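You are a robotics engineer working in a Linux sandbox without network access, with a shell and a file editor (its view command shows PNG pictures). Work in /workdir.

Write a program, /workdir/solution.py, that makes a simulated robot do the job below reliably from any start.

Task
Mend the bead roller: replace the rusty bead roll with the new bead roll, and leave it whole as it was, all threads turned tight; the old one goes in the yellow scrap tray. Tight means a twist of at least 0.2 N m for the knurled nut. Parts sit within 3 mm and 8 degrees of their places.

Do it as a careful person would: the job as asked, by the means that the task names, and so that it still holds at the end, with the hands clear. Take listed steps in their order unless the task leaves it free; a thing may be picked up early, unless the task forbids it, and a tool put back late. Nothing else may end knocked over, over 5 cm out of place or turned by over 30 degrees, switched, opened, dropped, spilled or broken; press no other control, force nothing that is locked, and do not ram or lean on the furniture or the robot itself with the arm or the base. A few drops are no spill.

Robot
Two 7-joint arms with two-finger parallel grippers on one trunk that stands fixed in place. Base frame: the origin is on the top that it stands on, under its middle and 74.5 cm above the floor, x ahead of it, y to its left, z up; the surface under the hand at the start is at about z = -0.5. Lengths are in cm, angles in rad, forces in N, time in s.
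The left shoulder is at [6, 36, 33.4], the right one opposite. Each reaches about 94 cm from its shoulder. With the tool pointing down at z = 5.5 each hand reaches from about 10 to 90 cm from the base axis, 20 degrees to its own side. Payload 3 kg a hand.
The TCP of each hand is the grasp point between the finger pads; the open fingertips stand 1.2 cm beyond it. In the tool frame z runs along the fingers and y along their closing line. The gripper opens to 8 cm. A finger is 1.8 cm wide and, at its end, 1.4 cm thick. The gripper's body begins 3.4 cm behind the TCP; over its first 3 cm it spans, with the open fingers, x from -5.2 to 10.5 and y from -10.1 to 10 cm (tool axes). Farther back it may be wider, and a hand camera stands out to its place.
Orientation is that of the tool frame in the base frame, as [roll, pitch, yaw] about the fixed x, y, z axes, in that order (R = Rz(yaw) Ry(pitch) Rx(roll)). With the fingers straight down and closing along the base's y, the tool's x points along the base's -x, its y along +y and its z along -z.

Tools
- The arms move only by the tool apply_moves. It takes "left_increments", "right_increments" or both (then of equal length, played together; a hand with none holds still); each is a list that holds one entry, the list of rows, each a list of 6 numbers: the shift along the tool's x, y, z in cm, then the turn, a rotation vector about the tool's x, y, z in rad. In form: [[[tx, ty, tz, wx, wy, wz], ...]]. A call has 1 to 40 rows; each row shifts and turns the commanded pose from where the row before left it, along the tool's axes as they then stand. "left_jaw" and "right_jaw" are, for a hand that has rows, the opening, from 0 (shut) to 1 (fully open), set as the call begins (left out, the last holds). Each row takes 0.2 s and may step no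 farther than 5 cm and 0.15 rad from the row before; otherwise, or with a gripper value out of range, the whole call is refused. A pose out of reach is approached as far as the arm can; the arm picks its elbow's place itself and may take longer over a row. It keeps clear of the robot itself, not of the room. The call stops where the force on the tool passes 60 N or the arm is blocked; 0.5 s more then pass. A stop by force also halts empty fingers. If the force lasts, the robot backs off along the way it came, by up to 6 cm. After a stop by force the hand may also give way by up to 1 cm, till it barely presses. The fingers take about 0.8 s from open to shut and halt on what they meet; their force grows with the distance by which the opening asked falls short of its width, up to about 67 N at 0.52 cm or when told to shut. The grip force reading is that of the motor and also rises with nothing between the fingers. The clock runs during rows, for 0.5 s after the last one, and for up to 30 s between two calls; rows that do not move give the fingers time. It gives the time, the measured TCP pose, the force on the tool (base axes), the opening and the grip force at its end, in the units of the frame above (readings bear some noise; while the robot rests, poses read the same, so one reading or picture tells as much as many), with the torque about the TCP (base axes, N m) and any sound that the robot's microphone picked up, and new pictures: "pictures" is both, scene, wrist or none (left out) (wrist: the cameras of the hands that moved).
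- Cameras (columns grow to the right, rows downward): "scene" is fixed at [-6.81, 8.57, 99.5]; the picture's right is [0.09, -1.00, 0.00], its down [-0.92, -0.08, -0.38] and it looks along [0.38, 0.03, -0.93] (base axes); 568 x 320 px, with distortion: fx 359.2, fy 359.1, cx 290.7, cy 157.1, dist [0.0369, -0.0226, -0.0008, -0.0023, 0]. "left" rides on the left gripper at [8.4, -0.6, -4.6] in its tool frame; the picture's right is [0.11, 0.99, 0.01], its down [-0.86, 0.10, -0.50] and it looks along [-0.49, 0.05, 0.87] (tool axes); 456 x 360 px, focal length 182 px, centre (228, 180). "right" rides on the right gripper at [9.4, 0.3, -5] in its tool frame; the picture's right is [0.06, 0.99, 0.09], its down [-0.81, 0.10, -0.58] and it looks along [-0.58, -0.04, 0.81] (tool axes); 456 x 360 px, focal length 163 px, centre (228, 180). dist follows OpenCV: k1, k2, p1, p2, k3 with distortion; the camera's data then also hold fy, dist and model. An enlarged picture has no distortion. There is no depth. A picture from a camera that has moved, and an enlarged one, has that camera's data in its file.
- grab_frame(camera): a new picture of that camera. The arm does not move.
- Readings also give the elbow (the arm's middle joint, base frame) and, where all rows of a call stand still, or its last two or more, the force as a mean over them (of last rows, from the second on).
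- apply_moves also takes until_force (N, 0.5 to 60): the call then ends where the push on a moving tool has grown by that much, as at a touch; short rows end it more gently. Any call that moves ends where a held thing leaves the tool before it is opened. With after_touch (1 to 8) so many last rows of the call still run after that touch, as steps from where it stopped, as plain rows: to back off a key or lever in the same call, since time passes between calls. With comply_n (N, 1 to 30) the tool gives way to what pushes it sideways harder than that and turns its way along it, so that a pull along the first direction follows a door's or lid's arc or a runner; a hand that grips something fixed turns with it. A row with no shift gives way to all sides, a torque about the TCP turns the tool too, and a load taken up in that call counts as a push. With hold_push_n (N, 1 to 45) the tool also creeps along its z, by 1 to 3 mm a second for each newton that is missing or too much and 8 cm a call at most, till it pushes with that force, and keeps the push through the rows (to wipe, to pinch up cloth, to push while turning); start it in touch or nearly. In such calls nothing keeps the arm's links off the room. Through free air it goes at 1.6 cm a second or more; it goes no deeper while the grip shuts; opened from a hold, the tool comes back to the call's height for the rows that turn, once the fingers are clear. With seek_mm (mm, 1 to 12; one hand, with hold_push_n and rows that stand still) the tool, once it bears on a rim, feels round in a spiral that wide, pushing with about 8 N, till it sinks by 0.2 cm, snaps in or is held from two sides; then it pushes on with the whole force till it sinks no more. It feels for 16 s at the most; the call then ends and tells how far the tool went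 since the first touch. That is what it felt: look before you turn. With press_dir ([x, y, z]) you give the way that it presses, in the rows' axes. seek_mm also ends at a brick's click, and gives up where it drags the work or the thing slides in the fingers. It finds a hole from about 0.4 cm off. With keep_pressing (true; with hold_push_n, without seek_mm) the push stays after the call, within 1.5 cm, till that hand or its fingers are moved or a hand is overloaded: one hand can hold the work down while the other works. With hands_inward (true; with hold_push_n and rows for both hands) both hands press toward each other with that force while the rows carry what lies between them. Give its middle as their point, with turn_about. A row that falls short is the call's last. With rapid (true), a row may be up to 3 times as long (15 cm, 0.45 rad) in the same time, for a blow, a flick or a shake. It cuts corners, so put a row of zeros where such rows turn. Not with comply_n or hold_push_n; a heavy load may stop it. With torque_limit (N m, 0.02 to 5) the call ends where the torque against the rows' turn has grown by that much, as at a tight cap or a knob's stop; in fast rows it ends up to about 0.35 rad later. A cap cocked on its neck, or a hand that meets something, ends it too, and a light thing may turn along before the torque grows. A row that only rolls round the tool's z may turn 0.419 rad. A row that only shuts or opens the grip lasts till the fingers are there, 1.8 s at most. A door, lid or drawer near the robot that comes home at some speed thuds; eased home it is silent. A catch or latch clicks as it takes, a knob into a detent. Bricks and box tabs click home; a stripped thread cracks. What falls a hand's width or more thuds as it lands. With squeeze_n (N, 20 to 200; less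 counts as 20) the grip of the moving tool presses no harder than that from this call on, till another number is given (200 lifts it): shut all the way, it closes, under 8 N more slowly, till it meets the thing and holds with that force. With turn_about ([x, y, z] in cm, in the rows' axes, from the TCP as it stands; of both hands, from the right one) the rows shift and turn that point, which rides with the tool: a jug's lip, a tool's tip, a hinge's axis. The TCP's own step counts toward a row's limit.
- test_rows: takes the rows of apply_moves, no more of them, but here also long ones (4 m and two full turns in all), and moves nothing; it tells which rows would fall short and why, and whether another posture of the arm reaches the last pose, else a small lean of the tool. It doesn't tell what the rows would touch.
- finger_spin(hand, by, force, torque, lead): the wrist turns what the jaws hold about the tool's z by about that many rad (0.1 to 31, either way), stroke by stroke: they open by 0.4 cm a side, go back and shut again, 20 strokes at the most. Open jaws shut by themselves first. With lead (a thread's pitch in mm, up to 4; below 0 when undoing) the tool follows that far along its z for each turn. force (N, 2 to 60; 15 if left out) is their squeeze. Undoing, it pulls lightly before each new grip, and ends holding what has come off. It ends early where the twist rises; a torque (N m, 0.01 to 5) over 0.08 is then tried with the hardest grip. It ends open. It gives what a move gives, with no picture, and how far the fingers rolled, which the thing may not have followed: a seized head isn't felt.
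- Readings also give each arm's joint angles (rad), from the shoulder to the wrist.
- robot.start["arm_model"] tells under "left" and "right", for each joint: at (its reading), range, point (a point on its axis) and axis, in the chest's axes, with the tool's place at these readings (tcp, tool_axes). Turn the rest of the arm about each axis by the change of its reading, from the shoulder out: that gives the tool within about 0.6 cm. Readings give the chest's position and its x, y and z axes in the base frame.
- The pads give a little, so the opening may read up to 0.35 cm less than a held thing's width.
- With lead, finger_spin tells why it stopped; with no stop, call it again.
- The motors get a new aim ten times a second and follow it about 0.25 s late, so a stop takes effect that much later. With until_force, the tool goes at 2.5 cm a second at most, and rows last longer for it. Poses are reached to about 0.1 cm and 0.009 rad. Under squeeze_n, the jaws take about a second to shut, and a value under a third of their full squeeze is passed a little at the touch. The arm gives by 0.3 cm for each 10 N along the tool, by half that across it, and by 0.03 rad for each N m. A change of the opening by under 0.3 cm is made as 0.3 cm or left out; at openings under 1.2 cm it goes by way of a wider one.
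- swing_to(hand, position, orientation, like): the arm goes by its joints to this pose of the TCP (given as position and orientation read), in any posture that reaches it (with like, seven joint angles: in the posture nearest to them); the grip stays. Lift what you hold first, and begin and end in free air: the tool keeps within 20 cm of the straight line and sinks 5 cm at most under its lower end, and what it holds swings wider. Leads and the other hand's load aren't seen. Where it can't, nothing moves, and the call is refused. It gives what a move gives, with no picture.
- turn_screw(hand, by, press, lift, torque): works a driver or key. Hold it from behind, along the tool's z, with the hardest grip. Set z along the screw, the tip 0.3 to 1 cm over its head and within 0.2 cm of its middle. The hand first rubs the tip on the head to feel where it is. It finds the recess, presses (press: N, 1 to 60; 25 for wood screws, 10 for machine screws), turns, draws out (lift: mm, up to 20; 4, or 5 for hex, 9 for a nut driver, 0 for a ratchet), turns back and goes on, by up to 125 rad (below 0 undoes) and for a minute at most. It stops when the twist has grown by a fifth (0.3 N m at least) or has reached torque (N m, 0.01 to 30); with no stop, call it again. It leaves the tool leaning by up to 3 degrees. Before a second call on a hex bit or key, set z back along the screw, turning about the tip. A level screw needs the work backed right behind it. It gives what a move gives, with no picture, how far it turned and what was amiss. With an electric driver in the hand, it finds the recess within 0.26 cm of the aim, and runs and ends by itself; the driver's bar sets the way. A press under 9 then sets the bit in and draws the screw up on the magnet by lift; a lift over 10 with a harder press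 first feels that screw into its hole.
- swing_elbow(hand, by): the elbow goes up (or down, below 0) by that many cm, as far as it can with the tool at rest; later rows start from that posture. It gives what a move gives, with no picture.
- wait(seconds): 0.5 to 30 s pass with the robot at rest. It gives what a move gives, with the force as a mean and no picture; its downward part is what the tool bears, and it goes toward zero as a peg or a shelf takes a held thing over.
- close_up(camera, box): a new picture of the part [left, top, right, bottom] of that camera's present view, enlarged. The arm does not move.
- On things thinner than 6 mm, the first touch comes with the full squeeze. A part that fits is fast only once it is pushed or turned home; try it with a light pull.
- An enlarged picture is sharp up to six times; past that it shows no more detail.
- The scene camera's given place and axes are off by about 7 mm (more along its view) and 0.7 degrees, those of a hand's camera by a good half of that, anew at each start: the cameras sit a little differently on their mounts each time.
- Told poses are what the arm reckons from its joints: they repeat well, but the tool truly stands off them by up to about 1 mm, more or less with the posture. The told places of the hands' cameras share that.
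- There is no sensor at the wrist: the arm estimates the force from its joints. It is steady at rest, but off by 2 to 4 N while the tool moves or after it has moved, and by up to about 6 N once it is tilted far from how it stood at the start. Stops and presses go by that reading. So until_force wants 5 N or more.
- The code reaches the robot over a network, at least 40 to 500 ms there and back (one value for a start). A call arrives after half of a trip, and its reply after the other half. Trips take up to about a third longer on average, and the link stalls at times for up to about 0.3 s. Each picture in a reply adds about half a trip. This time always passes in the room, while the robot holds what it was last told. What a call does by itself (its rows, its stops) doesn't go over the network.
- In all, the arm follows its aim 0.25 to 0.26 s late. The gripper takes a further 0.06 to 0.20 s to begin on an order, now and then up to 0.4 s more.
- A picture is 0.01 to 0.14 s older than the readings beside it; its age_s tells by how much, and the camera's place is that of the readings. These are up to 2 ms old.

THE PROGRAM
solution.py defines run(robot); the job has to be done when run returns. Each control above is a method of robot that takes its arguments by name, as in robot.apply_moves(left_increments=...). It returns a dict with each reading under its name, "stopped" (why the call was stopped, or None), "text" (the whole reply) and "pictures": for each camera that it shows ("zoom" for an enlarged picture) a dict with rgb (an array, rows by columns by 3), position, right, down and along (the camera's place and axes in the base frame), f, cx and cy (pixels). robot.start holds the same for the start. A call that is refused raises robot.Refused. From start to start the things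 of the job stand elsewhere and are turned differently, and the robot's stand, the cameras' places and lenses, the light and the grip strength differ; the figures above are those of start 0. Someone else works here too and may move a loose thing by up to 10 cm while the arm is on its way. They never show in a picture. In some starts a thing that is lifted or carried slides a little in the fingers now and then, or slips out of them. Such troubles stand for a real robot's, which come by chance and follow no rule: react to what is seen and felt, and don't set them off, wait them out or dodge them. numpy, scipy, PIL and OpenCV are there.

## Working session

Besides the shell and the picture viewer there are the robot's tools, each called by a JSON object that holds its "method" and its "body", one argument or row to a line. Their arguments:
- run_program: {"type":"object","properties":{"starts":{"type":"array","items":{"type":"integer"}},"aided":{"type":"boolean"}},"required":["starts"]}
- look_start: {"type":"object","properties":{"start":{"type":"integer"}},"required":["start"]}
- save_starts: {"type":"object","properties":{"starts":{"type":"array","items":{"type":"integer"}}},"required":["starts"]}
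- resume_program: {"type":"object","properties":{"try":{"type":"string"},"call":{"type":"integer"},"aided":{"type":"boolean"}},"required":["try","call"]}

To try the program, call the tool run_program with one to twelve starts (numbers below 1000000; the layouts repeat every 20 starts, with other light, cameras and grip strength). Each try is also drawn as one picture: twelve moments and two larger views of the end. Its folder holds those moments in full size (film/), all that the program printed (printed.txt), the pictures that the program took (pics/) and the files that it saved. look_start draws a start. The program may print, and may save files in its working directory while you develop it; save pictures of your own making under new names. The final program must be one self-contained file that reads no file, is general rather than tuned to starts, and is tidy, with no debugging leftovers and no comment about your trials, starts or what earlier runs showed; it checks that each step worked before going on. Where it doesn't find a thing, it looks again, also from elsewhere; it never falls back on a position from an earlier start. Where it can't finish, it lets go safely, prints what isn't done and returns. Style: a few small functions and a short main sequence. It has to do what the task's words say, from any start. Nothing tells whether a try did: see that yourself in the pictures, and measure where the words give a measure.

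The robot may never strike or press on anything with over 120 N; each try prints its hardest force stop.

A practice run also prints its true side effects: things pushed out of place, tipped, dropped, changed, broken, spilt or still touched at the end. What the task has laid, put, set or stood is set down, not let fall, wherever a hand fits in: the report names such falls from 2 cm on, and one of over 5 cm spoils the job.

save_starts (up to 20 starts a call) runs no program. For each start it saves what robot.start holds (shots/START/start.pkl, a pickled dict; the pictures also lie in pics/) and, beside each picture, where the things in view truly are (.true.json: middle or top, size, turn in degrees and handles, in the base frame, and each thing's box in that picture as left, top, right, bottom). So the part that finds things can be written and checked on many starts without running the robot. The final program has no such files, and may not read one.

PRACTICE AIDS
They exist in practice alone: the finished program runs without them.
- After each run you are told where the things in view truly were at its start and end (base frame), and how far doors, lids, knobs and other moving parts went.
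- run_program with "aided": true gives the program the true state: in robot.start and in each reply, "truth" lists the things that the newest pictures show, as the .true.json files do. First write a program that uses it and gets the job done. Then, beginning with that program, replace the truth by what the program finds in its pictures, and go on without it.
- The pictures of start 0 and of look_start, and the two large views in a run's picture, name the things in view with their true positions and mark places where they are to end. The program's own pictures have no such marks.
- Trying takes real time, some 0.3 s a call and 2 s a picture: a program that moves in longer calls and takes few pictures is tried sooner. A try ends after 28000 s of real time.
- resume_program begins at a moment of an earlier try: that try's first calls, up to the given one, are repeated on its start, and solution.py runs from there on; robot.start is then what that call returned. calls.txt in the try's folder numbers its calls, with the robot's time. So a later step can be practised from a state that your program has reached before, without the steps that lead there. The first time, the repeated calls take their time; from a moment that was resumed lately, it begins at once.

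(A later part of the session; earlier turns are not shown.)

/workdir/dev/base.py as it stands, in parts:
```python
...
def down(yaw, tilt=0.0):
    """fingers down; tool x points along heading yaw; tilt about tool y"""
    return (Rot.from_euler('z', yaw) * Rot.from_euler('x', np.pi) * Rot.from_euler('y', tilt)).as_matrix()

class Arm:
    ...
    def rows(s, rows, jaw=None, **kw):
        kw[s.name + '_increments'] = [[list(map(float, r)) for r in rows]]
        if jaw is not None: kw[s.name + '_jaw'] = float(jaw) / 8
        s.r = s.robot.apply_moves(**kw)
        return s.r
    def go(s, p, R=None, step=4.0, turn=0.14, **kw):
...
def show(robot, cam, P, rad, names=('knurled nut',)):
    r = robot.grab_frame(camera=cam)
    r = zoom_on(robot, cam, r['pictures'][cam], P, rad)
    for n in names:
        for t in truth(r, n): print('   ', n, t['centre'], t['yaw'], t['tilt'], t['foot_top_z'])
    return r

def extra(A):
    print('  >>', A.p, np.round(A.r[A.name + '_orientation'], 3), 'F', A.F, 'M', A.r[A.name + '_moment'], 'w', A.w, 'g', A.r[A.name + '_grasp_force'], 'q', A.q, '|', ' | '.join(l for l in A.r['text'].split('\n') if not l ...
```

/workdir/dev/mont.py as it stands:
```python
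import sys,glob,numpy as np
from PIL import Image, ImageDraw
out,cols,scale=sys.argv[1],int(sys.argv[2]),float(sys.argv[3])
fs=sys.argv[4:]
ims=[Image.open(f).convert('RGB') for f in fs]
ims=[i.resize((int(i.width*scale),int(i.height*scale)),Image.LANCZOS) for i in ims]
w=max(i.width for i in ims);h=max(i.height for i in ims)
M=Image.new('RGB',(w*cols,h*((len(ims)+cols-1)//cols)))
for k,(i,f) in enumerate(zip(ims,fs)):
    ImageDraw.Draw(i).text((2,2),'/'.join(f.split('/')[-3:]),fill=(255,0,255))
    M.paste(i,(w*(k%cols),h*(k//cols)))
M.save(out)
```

View /tmp/a.png

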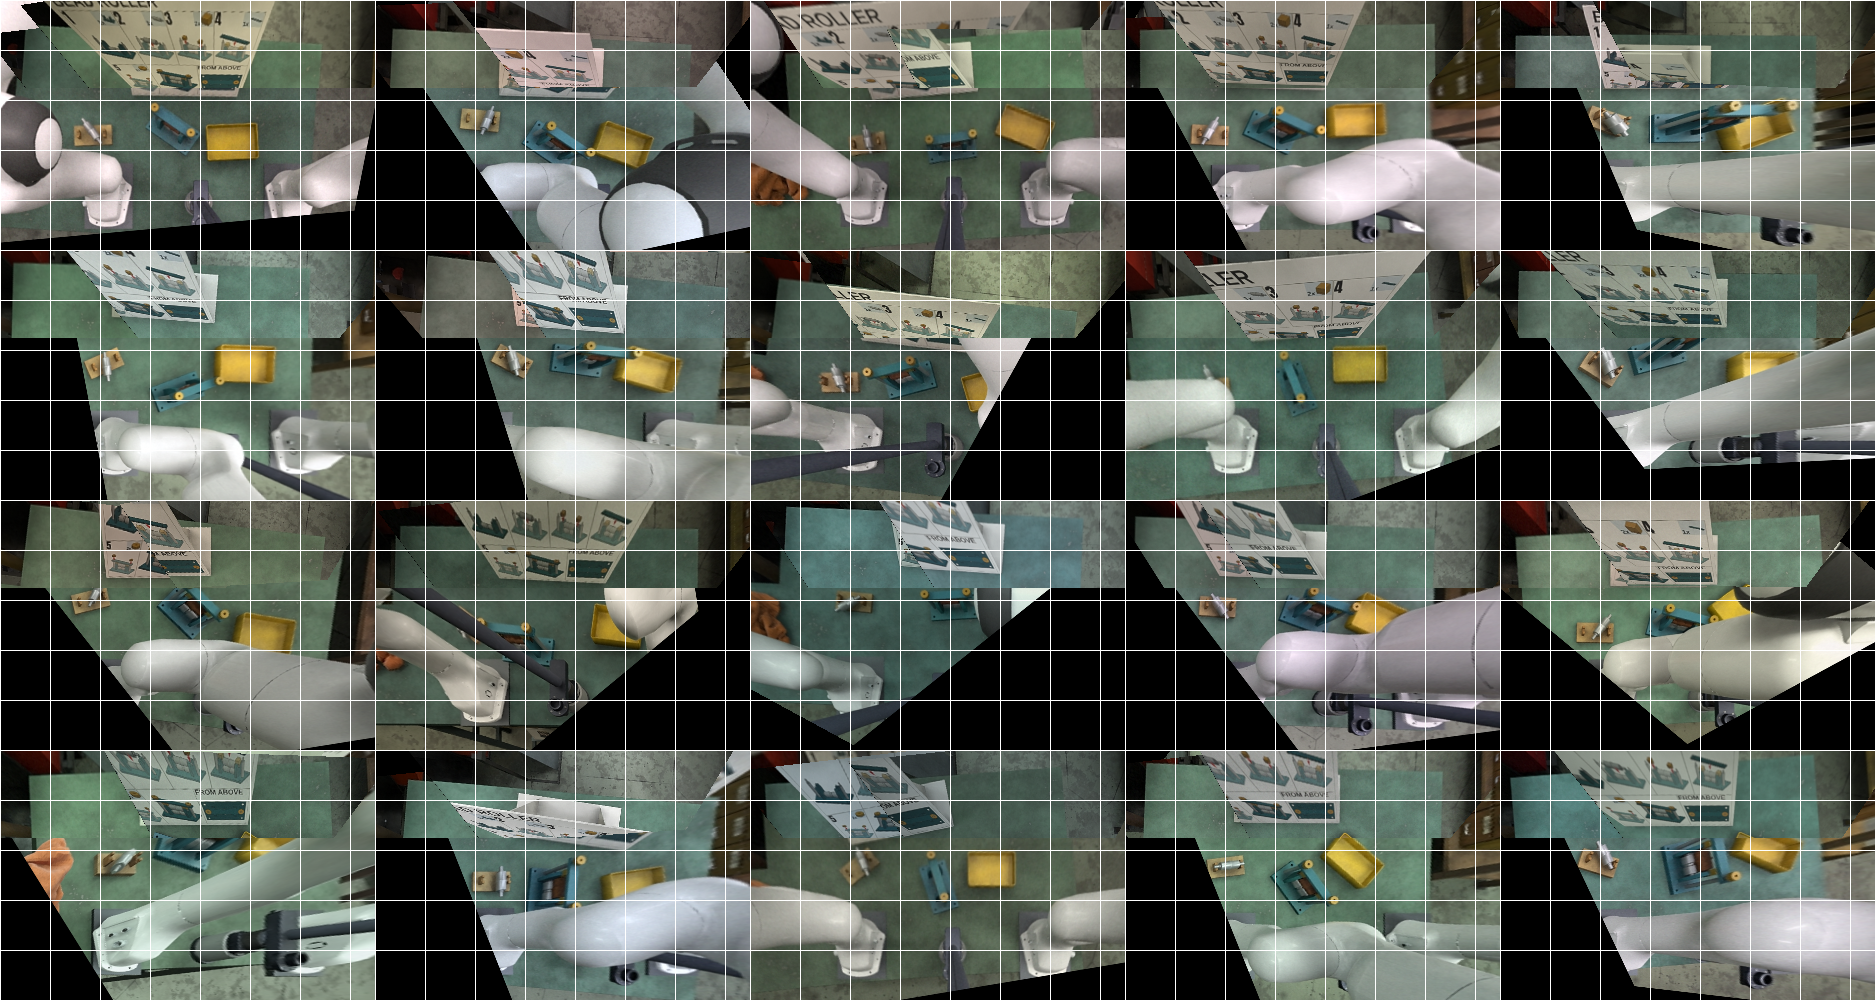

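```bash
cd /workdir; cat dev/base.py > solution.py; cat >> solution.py <<'EOF'

def go2(A, p, R, **kw):
    A.go(p, R, **kw); A.go(p, R)

def run(robot):
    L, A = Arm(robot, 'left'), Arm(robot, 'right')
    a = np.radians(-125.5); T = -0.5
    c = np.array([28.65, 10.18, 0]); u = np.array([np.cos(a), np.sin(a), 0]); Z = np.array([0, 0, 1.])
    R = down(a)
    A.go([28, 0, 30])
    A.r = robot.swing_to(hand='right', position=list(c + 28 * Z), orientation=list(Rot.from_matrix(R).as_euler('xyz')), like=[1.1, 0, 0, 2.2, 0, 0.9, 0.2])
    extra(A)
    A.go(c + 14 * Z, R, jaw=5)
    go2(A, c + 9.8 * Z, R)
    A.rows([[0] * 6], jaw=0, squeeze_n=30, pictures='wrist'); extra(A)
    show(robot, 'right', c + 8 * u + 9.6 * Z, 2.5, ['bridge bar'])
    A.go(A.p + 2 * Z, step=0.5, pictures='wrist'); extra(A)
    show(robot, 'right', c + 8 * u + 11.6 * Z, 2.5, ['bridge bar'])
    A.go(A.p + 6 * Z)
    A.go([35, -30, 17], down(np.pi))
    A.go([50, -39, 2], down(np.pi))
    A.go([50, -39, 0], down(np.pi), step=0.2, until_force=6); extra(A)
    A.rows([[0] * 6], jaw=5)
    A.go([50, -39, 6], pictures='wrist')
    A.go([35, -30, 17])
    for yaw, back, h in ((a, 0, 15), (a + .8, 0, 14), (a - np.pi / 2, 3, 14), (a - np.pi / 2, -7, 16)):
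        A.go(c + h * Z + back * down(yaw)[:, 0], down(yaw))
        show(robot, 'right', c + 6 * Z, 10, [])
    for k, sg in enumerate((1, -1)):
        p = c + sg * 4.92 * u
        A.go(p + 13 * Z, R, jaw=5)
        go2(A, p + 8.8 * Z, R, step=1, until_force=10)
        show(robot, 'right', p + 8 * Z, 4, ['bearing keeper'])
        A.rows([[0] * 6], jaw=0); extra(A)
        A.go(A.p + 2 * Z, step=0.5); extra(A)
        show(robot, 'right', p + 9 * Z, 4, ['bearing keeper'])
        A.go(A.p + 6 * Z)
        A.go([35, -28, 17], down(np.pi))
        A.go([52 - 7 * k, -32, 3], down(np.pi))
        A.go([52 - 7 * k, -32, 1], down(np.pi), step=0.2, until_force=6); extra(A)
        A.rows([[0] * 6], jaw=5)
        show(robot, 'right', A.p - Z, 4, ['bearing keeper'])
        A.go(A.p + 4 * Z)
        if k:
            kp = np.array([45, -32, 0.5])
            for yaw in (np.pi, np.pi * 1.25, np.pi * 1.5):
                A.go(kp + 5 * Z + 7 * down(yaw)[:, 0], down(yaw, -0.4), jaw=8)
                show(robot, 'right', kp, 3, ['bearing keeper'])
        A.go([35, -28, 17], down(np.pi))
    for yaw, back, h in ((a, 0, 15), (a + .8, 0, 14), (a - np.pi / 2, 3, 14), (a - np.pi / 2, -7, 16)):
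        A.go(c + h * Z + back * down(yaw)[:, 0], down(yaw), jaw=6)
        show(robot, 'right', c + 6 * Z, 10, [])
        show(robot, 'right', c + 7 * Z - 5 * u, 3, [])
    Rt = down(a, 0.2)
    print(Rt)
    A.go(c + 13 * Z, Rt, jaw=5.5)
    go2(A, c + 5.9 * Z, Rt, step=1, until_force=10)
    A.rows([[0] * 6], jaw=0, squeeze_n=60, pictures='wrist'); extra(A)
    show(robot, 'right', A.p, 7, ['rusty bead roll'])
    A.go(A.p + 4 * Z, step=0.5, pictures='both'); extra(A)
    A.go(A.p + 6 * Z)
    show(robot, 'right', A.p, 7, ['rusty bead roll'])
    A.go([23.7, -13, 16], down(np.radians(-87), 0.2))
    A.go([23.7, -13, 4], down(np.radians(-87), 0.2))
    A.go([23.7, -13, 1], step=0.2, until_force=8); extra(A)
    A.rows([[0] * 6] * 5, jaw=5.5)
    show(robot, 'right', A.p, 7, ['rusty bead roll'])
    A.go([23.7, -13, 16], pictures='wrist')
    for yaw, back, h in ((a, 0, 15), (a, 5, 13), (a + .8, 0, 14), (a - np.pi / 2, 3, 14), (a - np.pi / 2, -7, 16)):
        A.go(c + h * Z + back * down(yaw)[:, 0], down(yaw), jaw=8)
        show(robot, 'right', c + 6 * Z, 10, ['rusty bead roll'])
        show(robot, 'right', c + 6.5 * Z - 5 * u, 3, [])
EOF
```

```text
(no output)
```

{"method": "resume_program", "body": {
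  "try": "004_start0",
  "call": 71,
  "aided": true
}}

```text
start 0: the program ran to its end; ended at 605 s after 137 calls; force stops 1, the hardest at 64 N; side effects: none; picture: runs/005_start0/film.png
truly, at the start (base frame, cm): bead roller frame middle [28.7, 10.1, 5.0], turned -125.0 degrees; new bead roll middle [27.6, 41.7, 2.5], turned 37.0 degrees; bridge bar middle [28.7, 10.1, 9.2], turned -125.0 degrees; bearing keeper middle [31.6, 14.1, 7.6], turned -125.0 degrees; knurled nut middle [33.3, 16.6, 10.4], turned -103.0 degrees; knurled nut middle [24.2, 3.6, 10.4], turned -163.0 degrees; rusty bead roll middle [28.7, 10.1, 5.7], turned -125.0 degrees; yellow scrap tray top [23.7, -13.0, -0.1], turned -87.0 degrees; bead roller leaflet middle [52.5, 5.5, 12.8], turned -91.0 degrees; roll rest middle [26.8, 41.9, 1.3], turned -88.0 degrees
truly, at the end (base frame, cm): bead roller frame middle [28.6, 10.2, 5.0], turned -126.0 degrees; new bead roll middle [27.6, 41.7, 2.5], turned 37.0 degrees; bridge bar middle [50.0, -38.9, -0.1], turned -179.0 degrees; bearing keeper middle [44.9, -32.0, 0.7], turned 180.0 degrees; bearing keeper middle [52.1, -32.0, 0.7], turned -180.0 degrees; knurled nut middle [34.2, -2.0, 0.2], turned -107.0 degrees; knurled nut middle [13.9, -2.9, 0.2], turned 179.0 degrees; rusty bead roll middle [23.6, -13.0, 1.7], turned -87.0 degrees; yellow scrap tray top [23.7, -13.0, -0.1], turned -87.0 degrees; bead roller leaflet middle [52.5, 5.5, 12.8], turned -91.0 degrees; scrap tray middle [23.7, -13.0, 1.1], turned -87.0 degrees; roll rest middle [26.8, 41.9, 1.3], turned -88.0 degrees; shop rag middle [56.0, 88.4, 16.6], its own corners [[51.5, 95.3, 15.8], [58.5, 96.0, 15.8], [68.1, 86.3, 18.4], [51.2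, 76.6, 16.0]], 53% lying open
4 -0.02  0.01] [0. 0. 0.] F [ 0.3 -1.  -3.5] w 3.5 q [ 2.159  0.525 -1.093  2.161  0.576  1.025 -0.246] None 572.5
    rusty bead roll [28.6, 10.2, 15.7] -126.0 11 [13.6, 17.9]
right go [ 23.7 -13.   16. ] err [-0.03  0.14  0.05] [-0.003 -0.004  0.003] F [ 0.6 -1.2 -3.5] w 3.5 q [ 1.768 -0.552 -0.93   2.906 -0.728  0.908 -0.117] None 575.7
right go [ 23.7 -13.    4. ] err [ 0.1  -0.12  0.06] [ 0.006  0.004 -0.001] F [ 1.  -0.2 -2.9] w 3.5 q [ 1.925  0.232 -0.822  2.923  0.264  0.243 -0.785] None 577.5
right go [ 23.7 -13.    1. ] err [-0.06 -0.1   0.89] [-0.001  0.002 -0.002] F [ 0.3  0.4 -3. ] w 3.5 q [ 1.709  0.314 -0.564  2.894  0.4    0.176 -0.874] stopped in row 13 (right hand): the force on the tool changed by as much as was asked; the commanded pose now lies on the row's line, as far along as the tool got 581.0
  >> [ 23.64 -13.1    1.89] [-3.137 -0.206 -1.515] F [ 0.3  0.4 -3. ] M [-0.03, -0.01, -0.07] w 3.5 g 58.7 q [ 1.709  0.314 -0.564  2.894  0.4    0.176 -0.874] | clock: 581.0 | right joints allow a turn about the tool's z of: [3.491, -3.665] | stops so far: 1, the hardest at 64 N | stopped in row 13 (right hand): the force on the tool changed by as much as was asked; the commanded pose now lies on the row's line, as far along as the tool got
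    rusty bead roll [23.6, -13.0, 1.7] -87.0 12 [-0.8, 4.3]
right go [ 23.7 -13.   16. ] err [ 0.03 -0.02 -0.03] [-0.003 -0.004  0.002] F [ 1.9 -1.4 -1.8] w 5.5 q [ 1.806 -0.572 -0.972  2.902 -0.764  0.934 -0.094] None 585.9
right go [28.65 10.18 15.  ] err [-0.1   0.12 -0.09] [ 0.008  0.005 -0.003] F [ 0.1 -2.3  0.3] w 8.0 q [ 2.094  0.356 -0.955  2.323  0.466  0.67  -0.164] None 588.1
right go [25.75  6.11 13.  ] err [ 0.03 -0.08  0.03] [-0.004 -0.005 -0.001] F [0.6 0.1 1.5] w 8.0 q [ 2.175  0.248 -0.991  2.508  0.424  0.529 -0.126] None 590.8
    rusty bead roll [23.6, -13.0, 1.7] -87.0 12 [-0.8, 4.3]
right go [28.65 10.18 14.  ] err [0.06 0.   0.  ] [-0.004  0.005  0.003] F [-0.1 -0.6 -0.1] w 8.0 q [ 1.911  0.314 -0.777  2.332  0.38   0.625 -0.904] None 594.4
right go [26.21 11.92 14.  ] err [-0.01  0.04  0.01] [-0.004  0.002  0.002] F [ 1.5 -3.4  0.1] w 8.0 q [ 2.347  0.588 -1.161  2.278  0.808  0.78   1.241] None 600.2
    rusty bead roll [23.6, -13.0, 1.7] -87.0 12 [-0.8, 4.3]
right go [34.35  6.12 16.  ] err [ 0.01 -0.07 -0.05] [ 0.004  0.002 -0.005] F [-2.  -0.7  0.5] w 8.0 q [ 2.246  0.532 -1.257  2.321  0.745  0.796  1.075] None 603.1
    rusty bead roll [23.6, -13.0, 1.7] -87.0 12 [-0.8, 4.3]
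```

```bash
cd /workdir; grep -v "^right go.*None" runs/005_start0/printed.txt | cut -c1-130 | head -30;  python3 dev/mont.py /tmp/a.png 5 0.85 $(ls runs/005_start0/pics/*zoom.png | head -20);python3 dev/mont.py /tmp/b.png 5 0.85 $(ls runs/005_start0/pics/*zoom.png | tail -n +21)
```

```text
  >> [28.62 10.15 28.  ] [-3.138e+00 -2.000e-03 -2.192e+00] F [ 2.1 -1.8  0.2] M [0.26, 0.16, 0.04] w 4.45 g 0.0 q [ 1.004 -0.038 
  >> [28.67 10.18  9.81] [-3.138 -0.004 -2.192] F [ 2.5 -2.2  1.5] M [0.3, 0.2, -0.16] w 2.95 g 27.0 q [ 1.073  0.319  0.038  2.34
    bridge bar [28.7, 10.2, 9.2] -126.0 0 [8.8, 9.6]
  >> [28.65 10.21 11.83] [-3.138 -0.004 -2.192] F [ 1.1  0.3 -4.5] M [-0.08, 0.05, -0.01] w 2.95 g 27.5 q [ 1.07   0.269  0.044  2
    bridge bar [28.6, 10.2, 11.2] -126.0 0 [10.8, 11.6]
right go [ 50 -39   0] err [0.04 0.09 0.76] [-0.004 -0.003 -0.002] F [ 3.  -1.6 -1.3] w 2.95 q [ 0.225  0.473 -0.192  2.51   0.513
  >> [ 50.04 -38.91   0.76] [ 3.138e+00  3.000e-03 -3.140e+00] F [ 3.  -1.6 -1.3] M [0.28, 0.37, -0.14] w 2.95 g 27.7 q [ 0.225  0
    bearing keeper [31.5, 14.2, 7.6] -126.0 0 [6.4, 8.8]
    bearing keeper [25.8, 6.2, 7.6] -125.0 0 [6.4, 8.8]
  >> [25.75  6.15  8.77] [ 3.138 -0.004 -2.195] F [ 1.9 -0.6  0.9] M [0.06, 0.28, 0.02] w 2.73 g 25.4 q [ 1.183  0.25  -0.047  2.5
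  >> [25.78  6.18 10.8 ] [ 3.138 -0.004 -2.195] F [ 2.5 -2.2 -2. ] M [0.26, 0.34, -0.01] w 2.73 g 25.9 q [ 1.183  0.192 -0.049  2.
    bearing keeper [31.5, 14.2, 7.6] -126.0 0 [6.4, 8.8]
    bearing keeper [25.8, 6.2, 9.6] -126.0 0 [8.4, 10.8]
right go [ 52 -32   1] err [ 0.03 -0.02  0.89] [-0.002 -0.     0.002] F [ 0.6 -1.4  3.2] w 2.73 q [ 0.459  0.476 -0.281  2.452  0.
  >> [ 52.03 -32.02   1.89] [3.14 0.   3.14] F [ 0.6 -1.4  3.2] M [0.23, 0.13, 0.03] w 2.73 g 26.4 q [ 0.459  0.476 -0.281  2.452 
    bearing keeper [52.1, -32.0, 0.7] -180.0 0 [-0.5, 1.9]
    bearing keeper [31.5, 14.2, 7.6] -126.0 0 [6.4, 8.8]
  >> [31.53 14.15  8.78] [ 3.140e+00 -2.000e-03 -2.189e+00] F [ 0.4 -0.4  0.4] M [0.11, 0.02, 0.04] w 2.73 g 25.8 q [ 1.213  0.445
  >> [31.51 14.14 10.78] [ 3.140e+00 -2.000e-03 -2.189e+00] F [ 1.2  0.  -0.6] M [0.08, 0.16, -0.08] w 2.73 g 25.6 q [ 1.215  0.4 
    bearing keeper [31.5, 14.2, 9.6] -125.0 0 [8.4, 10.8]
right go [ 45 -32   1] err [-0.08 -0.01  0.93] [ 0.001 -0.002  0.004] F [ 1.1 -1.3  2.8] w 2.73 q [ 0.457  0.379 -0.215  2.662  0.
  >> [ 44.92 -32.01   1.93] [-3.141e+00  2.000e-03  3.138e+00] F [ 1.1 -1.3  2.8] M [0.08, 0.2, 0.05] w 2.73 g 26.0 q [ 0.457  0.3
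    bearing keeper [44.9, -32.0, 0.7] 180.0 0 [-0.5, 1.9]
    bearing keeper [52.1, -32.0, 0.7] -180.0 0 [-0.5, 1.9]
    bearing keeper [44.9, -32.0, 0.7] 180.0 0 [-0.5, 1.9]
    bearing keeper [52.1, -32.0, 0.7] -180.0 0 [-0.5, 1.9]
    bearing keeper [44.9, -32.0, 0.7] 180.0 0 [-0.5, 1.9]
    bearing keeper [52.1, -32.0, 0.7] -180.0 0 [-0.5, 1.9]
    bearing keeper [44.9, -32.0, 0.7] 180.0 0 [-0.5, 1.9]
    bearing keeper [52.1, -32.0, 0.7] -180.0 0 [-0.5, 1.9]
```

View /tmp/a.png

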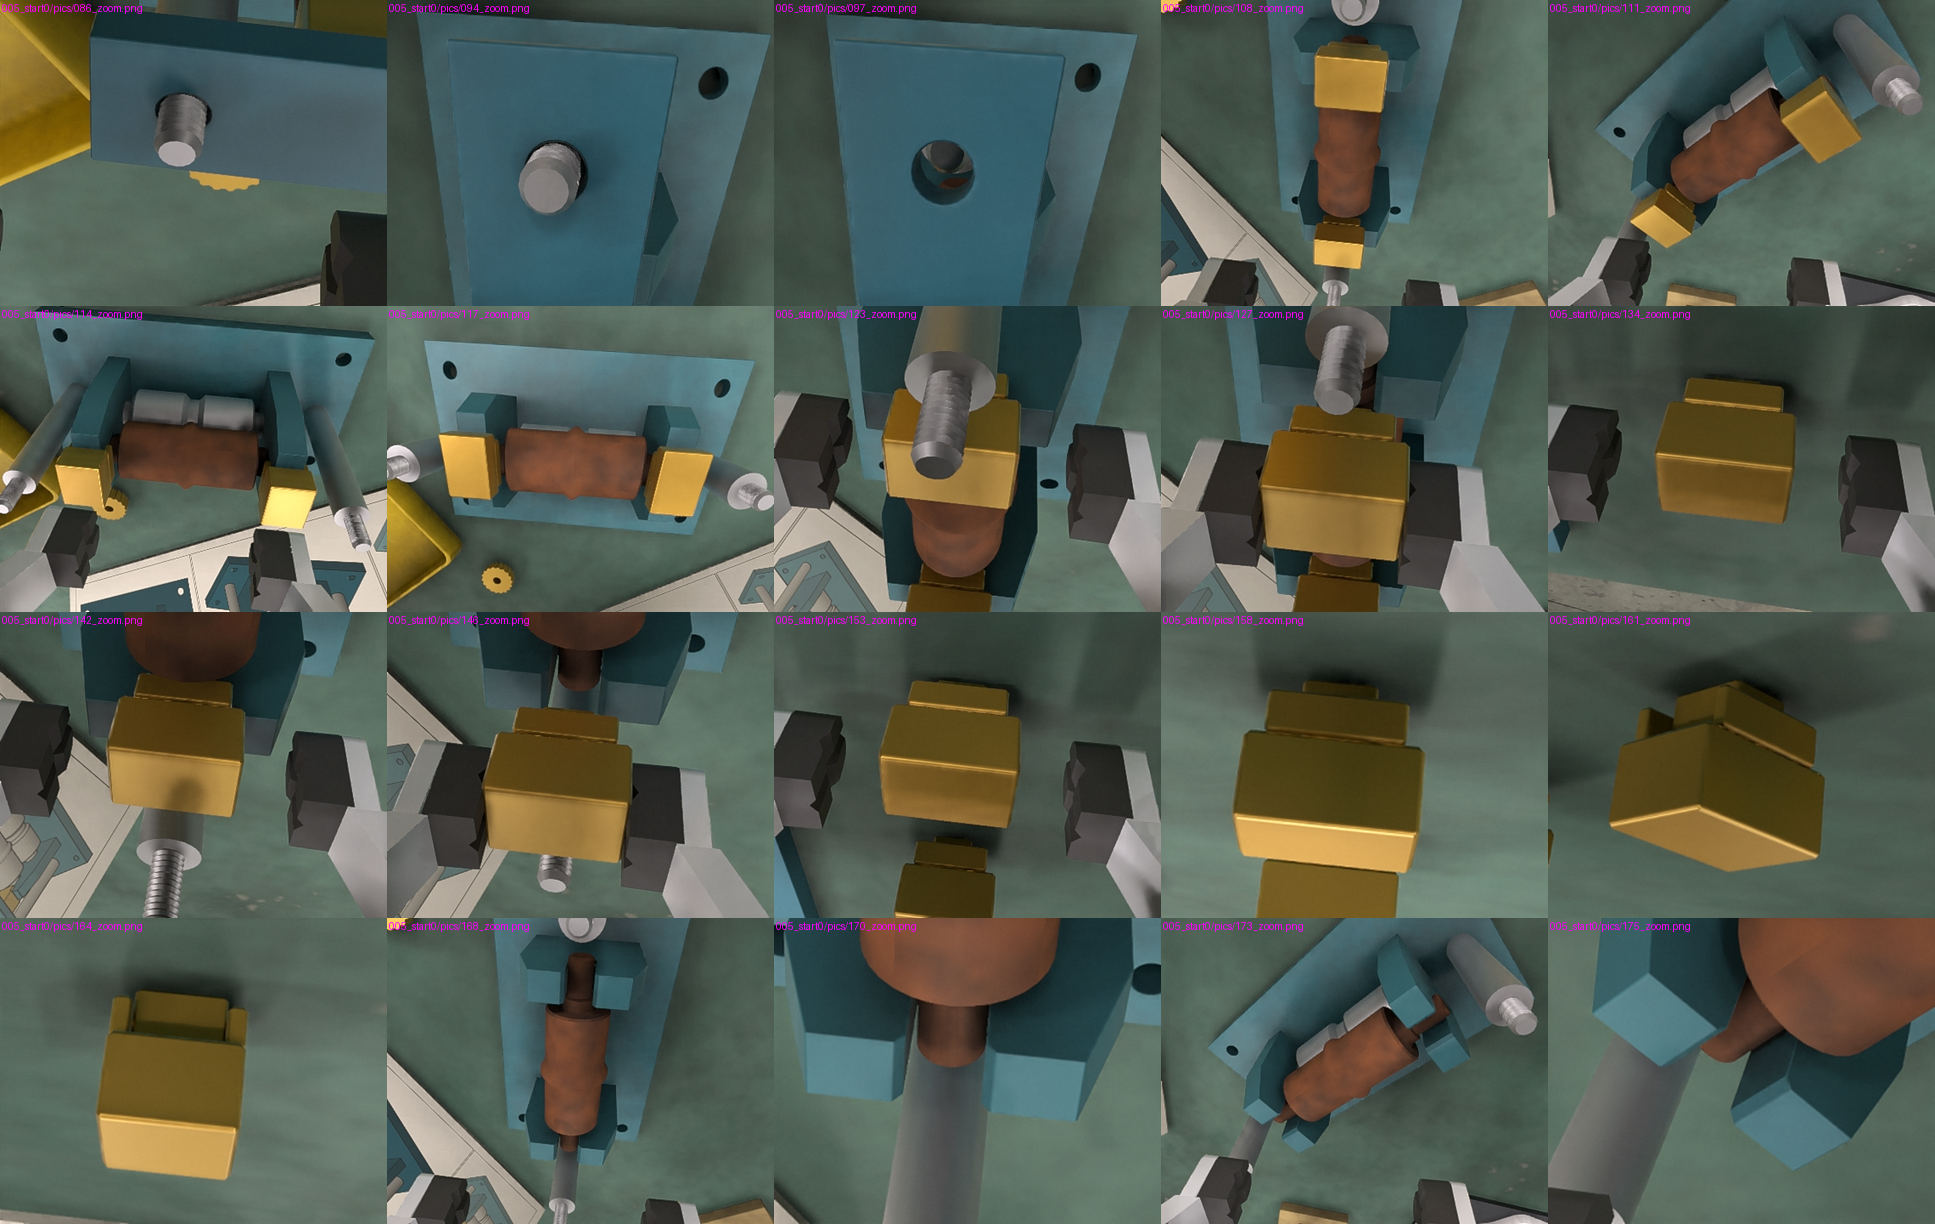

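View /tmp/b.png

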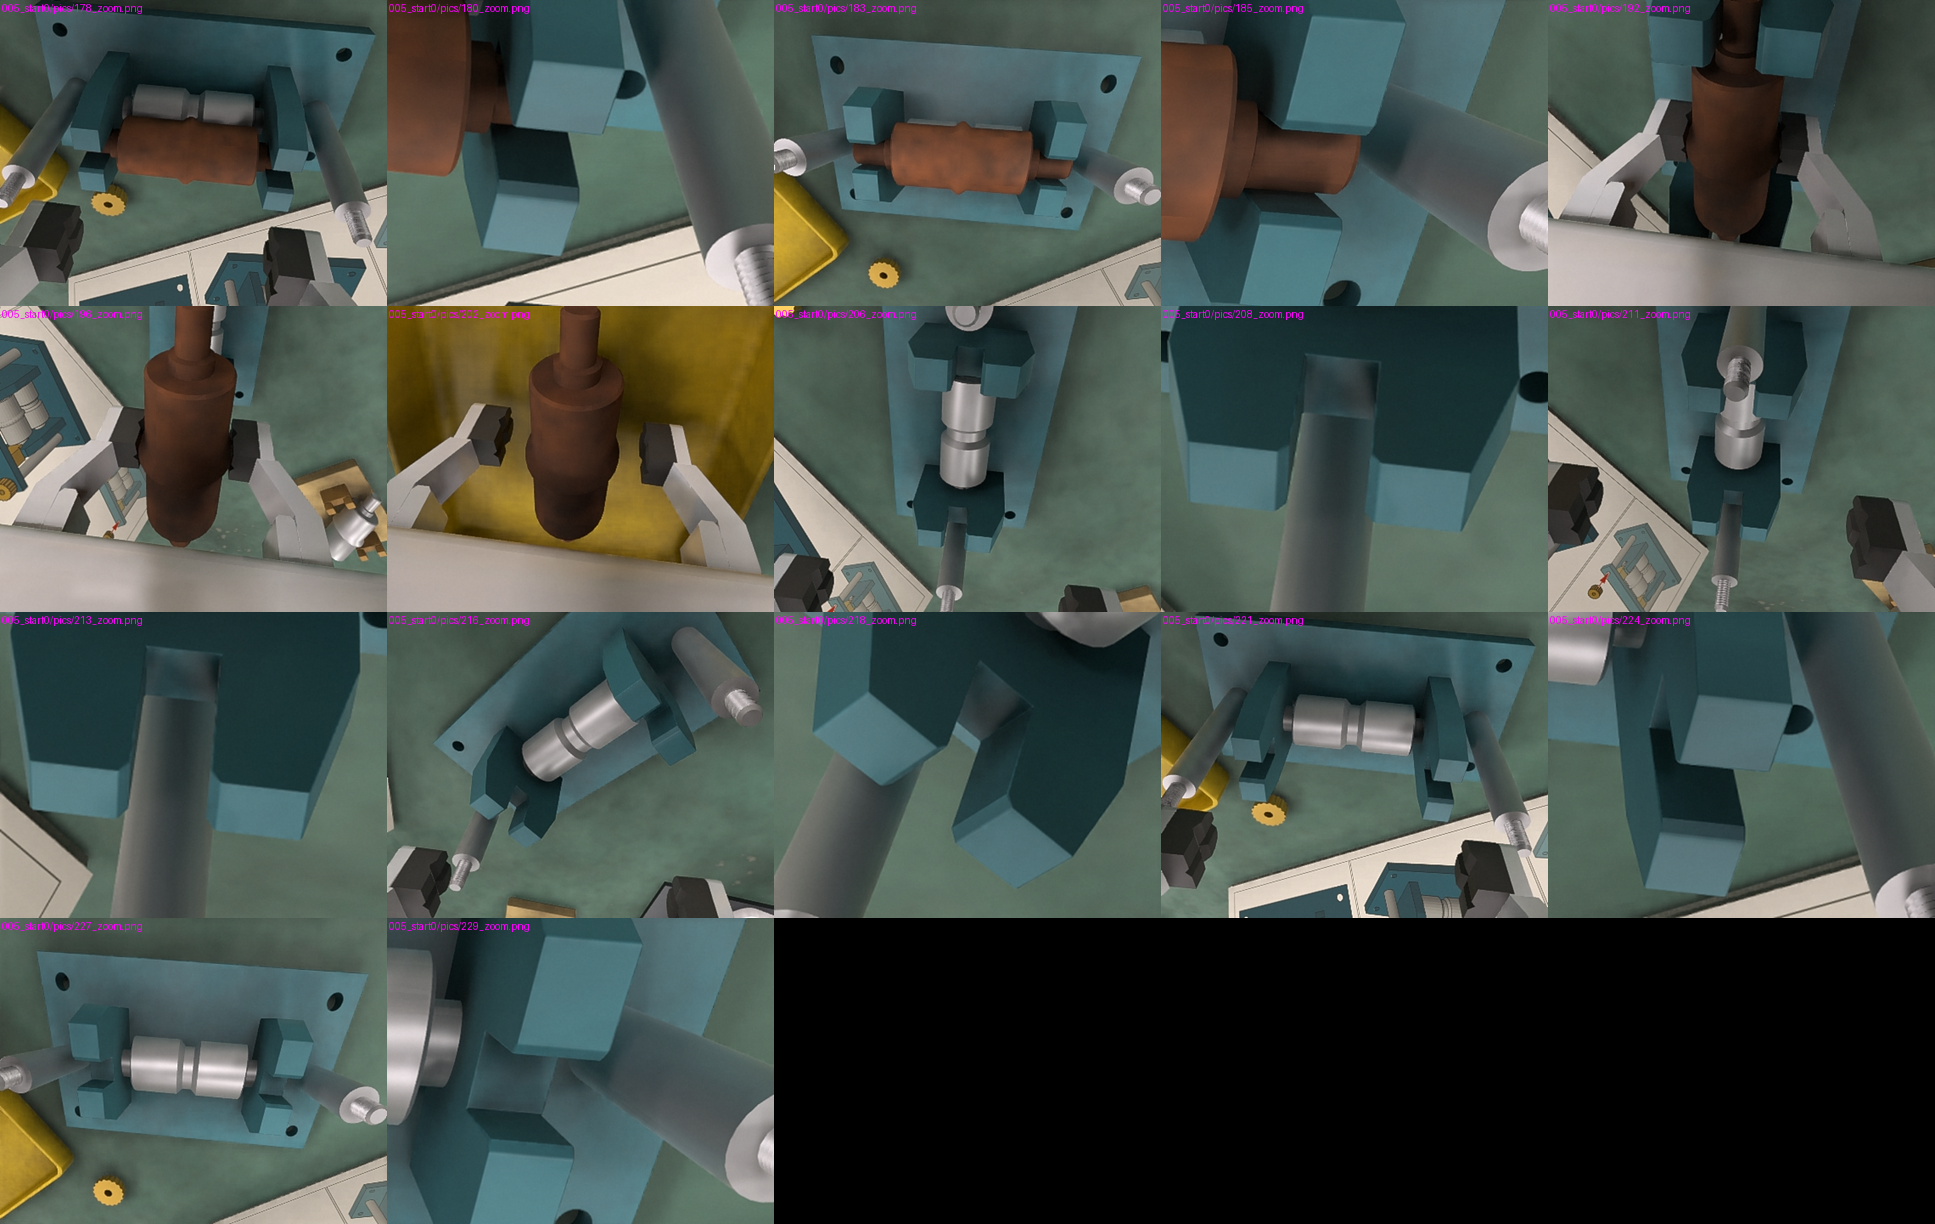

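```bash
cd /workdir; python3 -c "
import pickle,numpy as np
from scipy.spatial.transform import Rotation as Rot
for s in range(20):
    d=pickle.load(open(f'shots/{s}/start.pkl','rb')); o=[]
    for h in ('left','right'):
        R=Rot.from_euler('xyz',d[h+'_orientation']).as_matrix(); p=d['pictures'][h]
        o+=[np.round(R.T@(p['position']-d[h+'_position']),1),np.round(R.T@p['along'],2),'dist' in p]
    print(s,*o)
"
cat dev/base.py > solution.py; cat >> solution.py <<'EOF'
def run(robot):
    L, A = Arm(robot, 'left'), Arm(robot, 'right')
    A.go([35, -5, 33], down(np.pi))
    L.go([35, 30, 36], down(np.pi / 2, -0.5))
    L.go([35, 14, 37], down(np.pi / 2, -1.0), pictures='both')
    show(robot, 'left', A.p + [-4, 0, 5], 11, [])
    show(robot, 'left', A.p + [0, -4, 0], 3, [])
    L.go([35, 18, 37])
    A.go([35, -5, 33], down(np.pi * .75))
    show(robot, 'left', A.p + [-3, -3, 0], 3, [])
    A.go([35, -5, 33], down(np.pi / 2), jaw=5)
    show(robot, 'left', A.p + [0, 0, 5], 14, [])
    show(robot, 'left', A.p + [0, 0, 1], 6, [])
    print(robot.test_rows(right_increments=[[[0, 0, 5, 0, 0, 0], [-90, 0, 0, 0, 0, 0]]]))
    print(robot.test_rows(right_increments=[[[0, 0, 5, 0, 0, 0]]]))
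    for i in range(3):
        A.rows([[0] * 6]); extra(A)
    for d in (0.02, 0.02, 0.02, 0.05, 0.05, 0.1, -0.05, -0.05, -0.05, -0.05, -0.05, 1, -1, 1, -1):
        A.rows([[d, d, d, 0, 0, 0]]); print(d, A.p, A.r['right_orientation'], A.F)
    A.r = robot.wait(seconds=3); print(A.p, A.F)
EOF
```

```text
0 [ 8.2 -0.6 -4.5] [-0.49  0.05  0.87] False [ 9.4  0.2 -5.1] [-0.58 -0.04  0.81] False
1 [ 8.6 -0.5 -5. ] [-0.58 -0.04  0.81] False [ 9.1 -0.6 -4.6] [-0.58  0.01  0.81] False
2 [ 9.3 -0.2 -4.9] [-0.56  0.    0.83] False [ 9.1  0.3 -5. ] [-0.5  -0.03  0.87] False
3 [ 8.5 -0.3 -4.9] [-0.59  0.05  0.8 ] False [ 8.6  0.5 -5.2] [-0.59 -0.06  0.8 ] False
4 [ 8.3 -0.1 -4.5] [-0.58  0.02  0.81] False [ 8.7  0.3 -4.7] [-0.51 -0.05  0.86] False
5 [ 8.8  0.  -5. ] [-0.56 -0.02  0.83] False [ 8.7 -0.3 -4.8] [-0.58  0.01  0.81] False
6 [ 8.3 -0.1 -4.7] [-0.57  0.01  0.82] False [ 8.7 -0.2 -5. ] [-0.57 -0.04  0.82] False
7 [ 8.5  0.4 -4.6] [-0.53  0.01  0.85] False [ 9.3  0.2 -5.2] [-0.6  -0.06  0.79] False
8 [ 8.4  0.1 -5. ] [-0.6   0.02  0.8 ] False [ 8.7 -0.4 -4.8] [-0.58 -0.07  0.82] False
9 [ 8.6 -0.  -4.5] [-0.53 -0.06  0.85] False [ 8.5 -0.2 -5. ] [-0.53  0.05  0.85] False
10 [ 8.5  0.4 -4.7] [-0.52  0.05  0.85] False [ 8.5 -0.5 -5.1] [-0.55 -0.03  0.84] False
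11 [ 9.1 -0.2 -5.1] [-0.61  0.04  0.79] False [ 8.9 -0.5 -4.7] [-0.54 -0.05  0.84] False
12 [ 8.5  0.4 -4.7] [-0.57 -0.05  0.82] False [ 8.9  0.3 -5. ] [-0.54  0.    0.84] False
13 [ 9.1 -0.2 -5. ] [-0.54  0.01  0.84] False [ 8.4  0.2 -4.6] [-0.55 -0.02  0.83] False
14 [ 9.1 -0.4 -4.9] [-0.5   0.02  0.87] False [ 9.1 -0.3 -4.6] [-0.57  0.01  0.82] False
15 [ 8.2 -0.3 -4.5] [-0.53  0.01  0.85] False [ 9.   0.4 -5. ] [-0.56 -0.05  0.83] False
16 [ 8.3 -0.2 -4.8] [-0.5   0.02  0.87] False [ 8.8 -0.2 -4.9] [-0.51  0.05  0.86] False
17 [ 8.3  0.1 -4.7] [-0.54  0.01  0.84] False [ 8.6 -0.5 -4.7] [-0.53  0.03  0.85] False
18 [ 9.  -0.4 -4.9] [-0.58 -0.01  0.81] False [ 8.9 -0.4 -4.6] [-0.53 -0.06  0.84] False
19 [ 8.4  0.2 -4.6] [-0.6   0.06  0.8 ] False [ 8.8 -0.5 -4.6] [-0.56 -0.01  0.83] False
```

{"method": "run_program", "body": {
  "starts": [0],
  "aided": true
}}

```text
start 0: the program ran to its end; ended at 38 s after 37 calls; force stops 0; side effects: none; picture: runs/006_start0/film.png
truly, at the start (base frame, cm): bead roller frame middle [28.7, 10.1, 5.0], turned -125.0 degrees; new bead roll middle [27.6, 41.7, 2.5], turned 37.0 degrees; bridge bar middle [28.7, 10.1, 9.2], turned -125.0 degrees; bearing keeper middle [31.6, 14.1, 7.6], turned -125.0 degrees; knurled nut middle [33.3, 16.6, 10.4], turned -103.0 degrees; knurled nut middle [24.2, 3.6, 10.4], turned -163.0 degrees; rusty bead roll middle [28.7, 10.1, 5.7], turned -125.0 degrees; yellow scrap tray top [23.7, -13.0, -0.1], turned -87.0 degrees; bead roller leaflet middle [52.5, 5.5, 12.8], turned -91.0 degrees; roll rest middle [26.8, 41.9, 1.3], turned -88.0 degrees
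truly, at the end (base frame, cm): bead roller frame middle [28.7, 10.1, 5.0], turned -125.0 degrees; new bead roll middle [27.6, 41.7, 2.5], turned 37.0 degrees; bridge bar middle [28.7, 10.1, 9.2], turned -125.0 degrees; knurled nut middle [33.3, 16.6, 10.4], turned -103.0 degrees; knurled nut middle [24.2, 3.6, 10.4], turned -163.0 degrees; rusty bead roll middle [28.7, 10.1, 5.7], turned -125.0 degrees; yellow scrap tray top [23.7, -13.0, -0.1], turned -87.0 degrees; bead roller leaflet middle [52.5, 5.5, 12.8], turned -91.0 degrees; scrap tray middle [23.7, -13.0, 1.1], turned -87.0 degrees; roll rest middle [26.8, 41.9, 1.3], turned -88.0 degrees
, {'name': 'knurled nut', 'centre': [24.2, 3.6, 10.4], 'size': [3.0, 2.8, 1.4], 'yaw': -163.0, 'tilt': 0, 'foot_top_z': [9.7, 11.1]}, {'name': 'rusty bead roll', 'centre': [28.7, 10.1, 5.7], 'size': [11.8, 3.6, 3.6], 'yaw': -125.0, 'tilt': 4, 'foot_top_z': [3.8, 7.7]}, {'name': 'yellow scrap tray', 'top': [23.7, -13.0, -0.1], 'size': [18.6, 12.5], 'yaw': -87.0}, {'name': 'bead roller leaflet', 'centre': [52.5, 5.5, 12.8], 'size': [42.0, 19.3, 26.5], 'yaw': -91.0, 'tilt': 0, 'foot_top_z': [-0.5, 26.1]}, {'name': 'scrap tray', 'centre': [23.7, -13.0, 1.1], 'size': [19.9, 13.7, 3.1], 'yaw': -87.0, 'tilt': 0, 'foot_top_z': [-0.5, 2.6]}, {'name': 'roll rest', 'centre': [26.8, 41.9, 1.3], 'size': [14.8, 7.9, 3.5], 'yaw': -88.0, 'tilt': 0, 'foot_top_z': [-0.5, 3.1]}], 'pictures': {}}
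  >> [35.02 -4.97 33.05] [-3.14  -0.005  1.573] F [ 1.3 -2.   1. ] M [0.22, 0.1, -0.06] w 5.0 g 0.0 q [-0.012 -0.517  0.761  2.449  0.394  1.115  2.066] | clock: 17.3 | right joints allow a turn about the tool's z of: [0.349, -6.109]
  >> [35.02 -4.97 33.05] [-3.14  -0.005  1.573] F [ 1.3 -2.1  0.9] M [0.23, 0.1, -0.07] w 5.0 g 0.1 q [-0.012 -0.517  0.761  2.449  0.394  1.115  2.066] | clock: 18.3 | right joints allow a turn about the tool's z of: [0.349, -6.109]
  >> [35.02 -4.97 33.05] [-3.14  -0.005  1.573] F [ 1.4 -2.   1. ] M [0.21, 0.1, -0.07] w 5.0 g 0.0 q [-0.012 -0.517  0.761  2.449  0.394  1.115  2.066] | clock: 19.2 | right joints allow a turn about the tool's z of: [0.349, -6.109]
0.02 [35.02 -4.97 33.04] [-3.14, -0.003, 1.573] [ 1.1 -1.9  1.2]
0.02 [35.02 -4.89 33.05] [-3.14, -0.005, 1.573] [ 0.9 -1.8  1. ]
0.02 [35.13 -4.89 33.01] [-3.138, -0.003, 1.573] [ 0.2 -1.1  1.1]
0.05 [35.13 -4.93 32.88] [-3.138, -0.003, 1.573] [ 0.7 -0.4  1.4]
0.05 [35.18 -4.83 32.89] [-3.14, -0.005, 1.573] [ 1.1 -1.3  0.1]
0.1 [35.28 -4.67 32.78] [-3.14, -0.005, 1.573] [ 0.7 -1.6  0.1]
-0.05 [35.24 -4.75 32.77] [-3.14, -0.003, 1.573] [ 0.8 -1.  -0.1]
-0.05 [35.13 -4.8  32.91] [-3.14, -0.005, 1.573] [-0.1 -0.8 -1. ]
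-0.05 [35.17 -4.8  32.91] [-3.14, -0.005, 1.573] [ 0.3 -0.7 -1.1]
-0.05 [35.07 -4.92 32.97] [-3.14, -0.005, 1.573] [ 0.5  0.1 -1.1]
-0.05 [35.08 -4.91 32.97] [-3.14, -0.005, 1.573] [ 0.5  0.1 -1.1]
1 [36.04 -3.99 32.  ] [-3.138, -0.003, 1.573] [-0.8 -1.   0.2]
-1 [35.01 -4.99 32.98] [-3.14, -0.005, 1.573] [ 1.8  0.8 -1.5]
1 [36.01 -3.96 32.01] [-3.138, -0.003, 1.573] [-0.5 -1.1  0.8]
-1 [35.03 -4.96 32.99] [-3.14, -0.005, 1.573] [ 0.4 -0.7 -0.9]
[35.05 -4.94 32.98] [ 0.5 -0.7 -0.9]
```

```bash
cd /workdir; grep "^{" runs/006_start0/printed.txt | python3 -c "
import sys
for l in sys.stdin:
    d=eval(l); print({k:v for k,v in d.items() if k not in ('truth','text') and not k.startswith(('left_','right_','chest'))}, d['text'][-400:])
"; python3 dev/mont.py /tmp/a.png 3 1.1 runs/006_start0/pics/*zoom.png
```

```text
{'stopped': None, 'every row is in reach': '', 'pictures': {}} every row is in reach
{'stopped': None, 'every row is in reach': '', 'pictures': {}} every row is in reach
```

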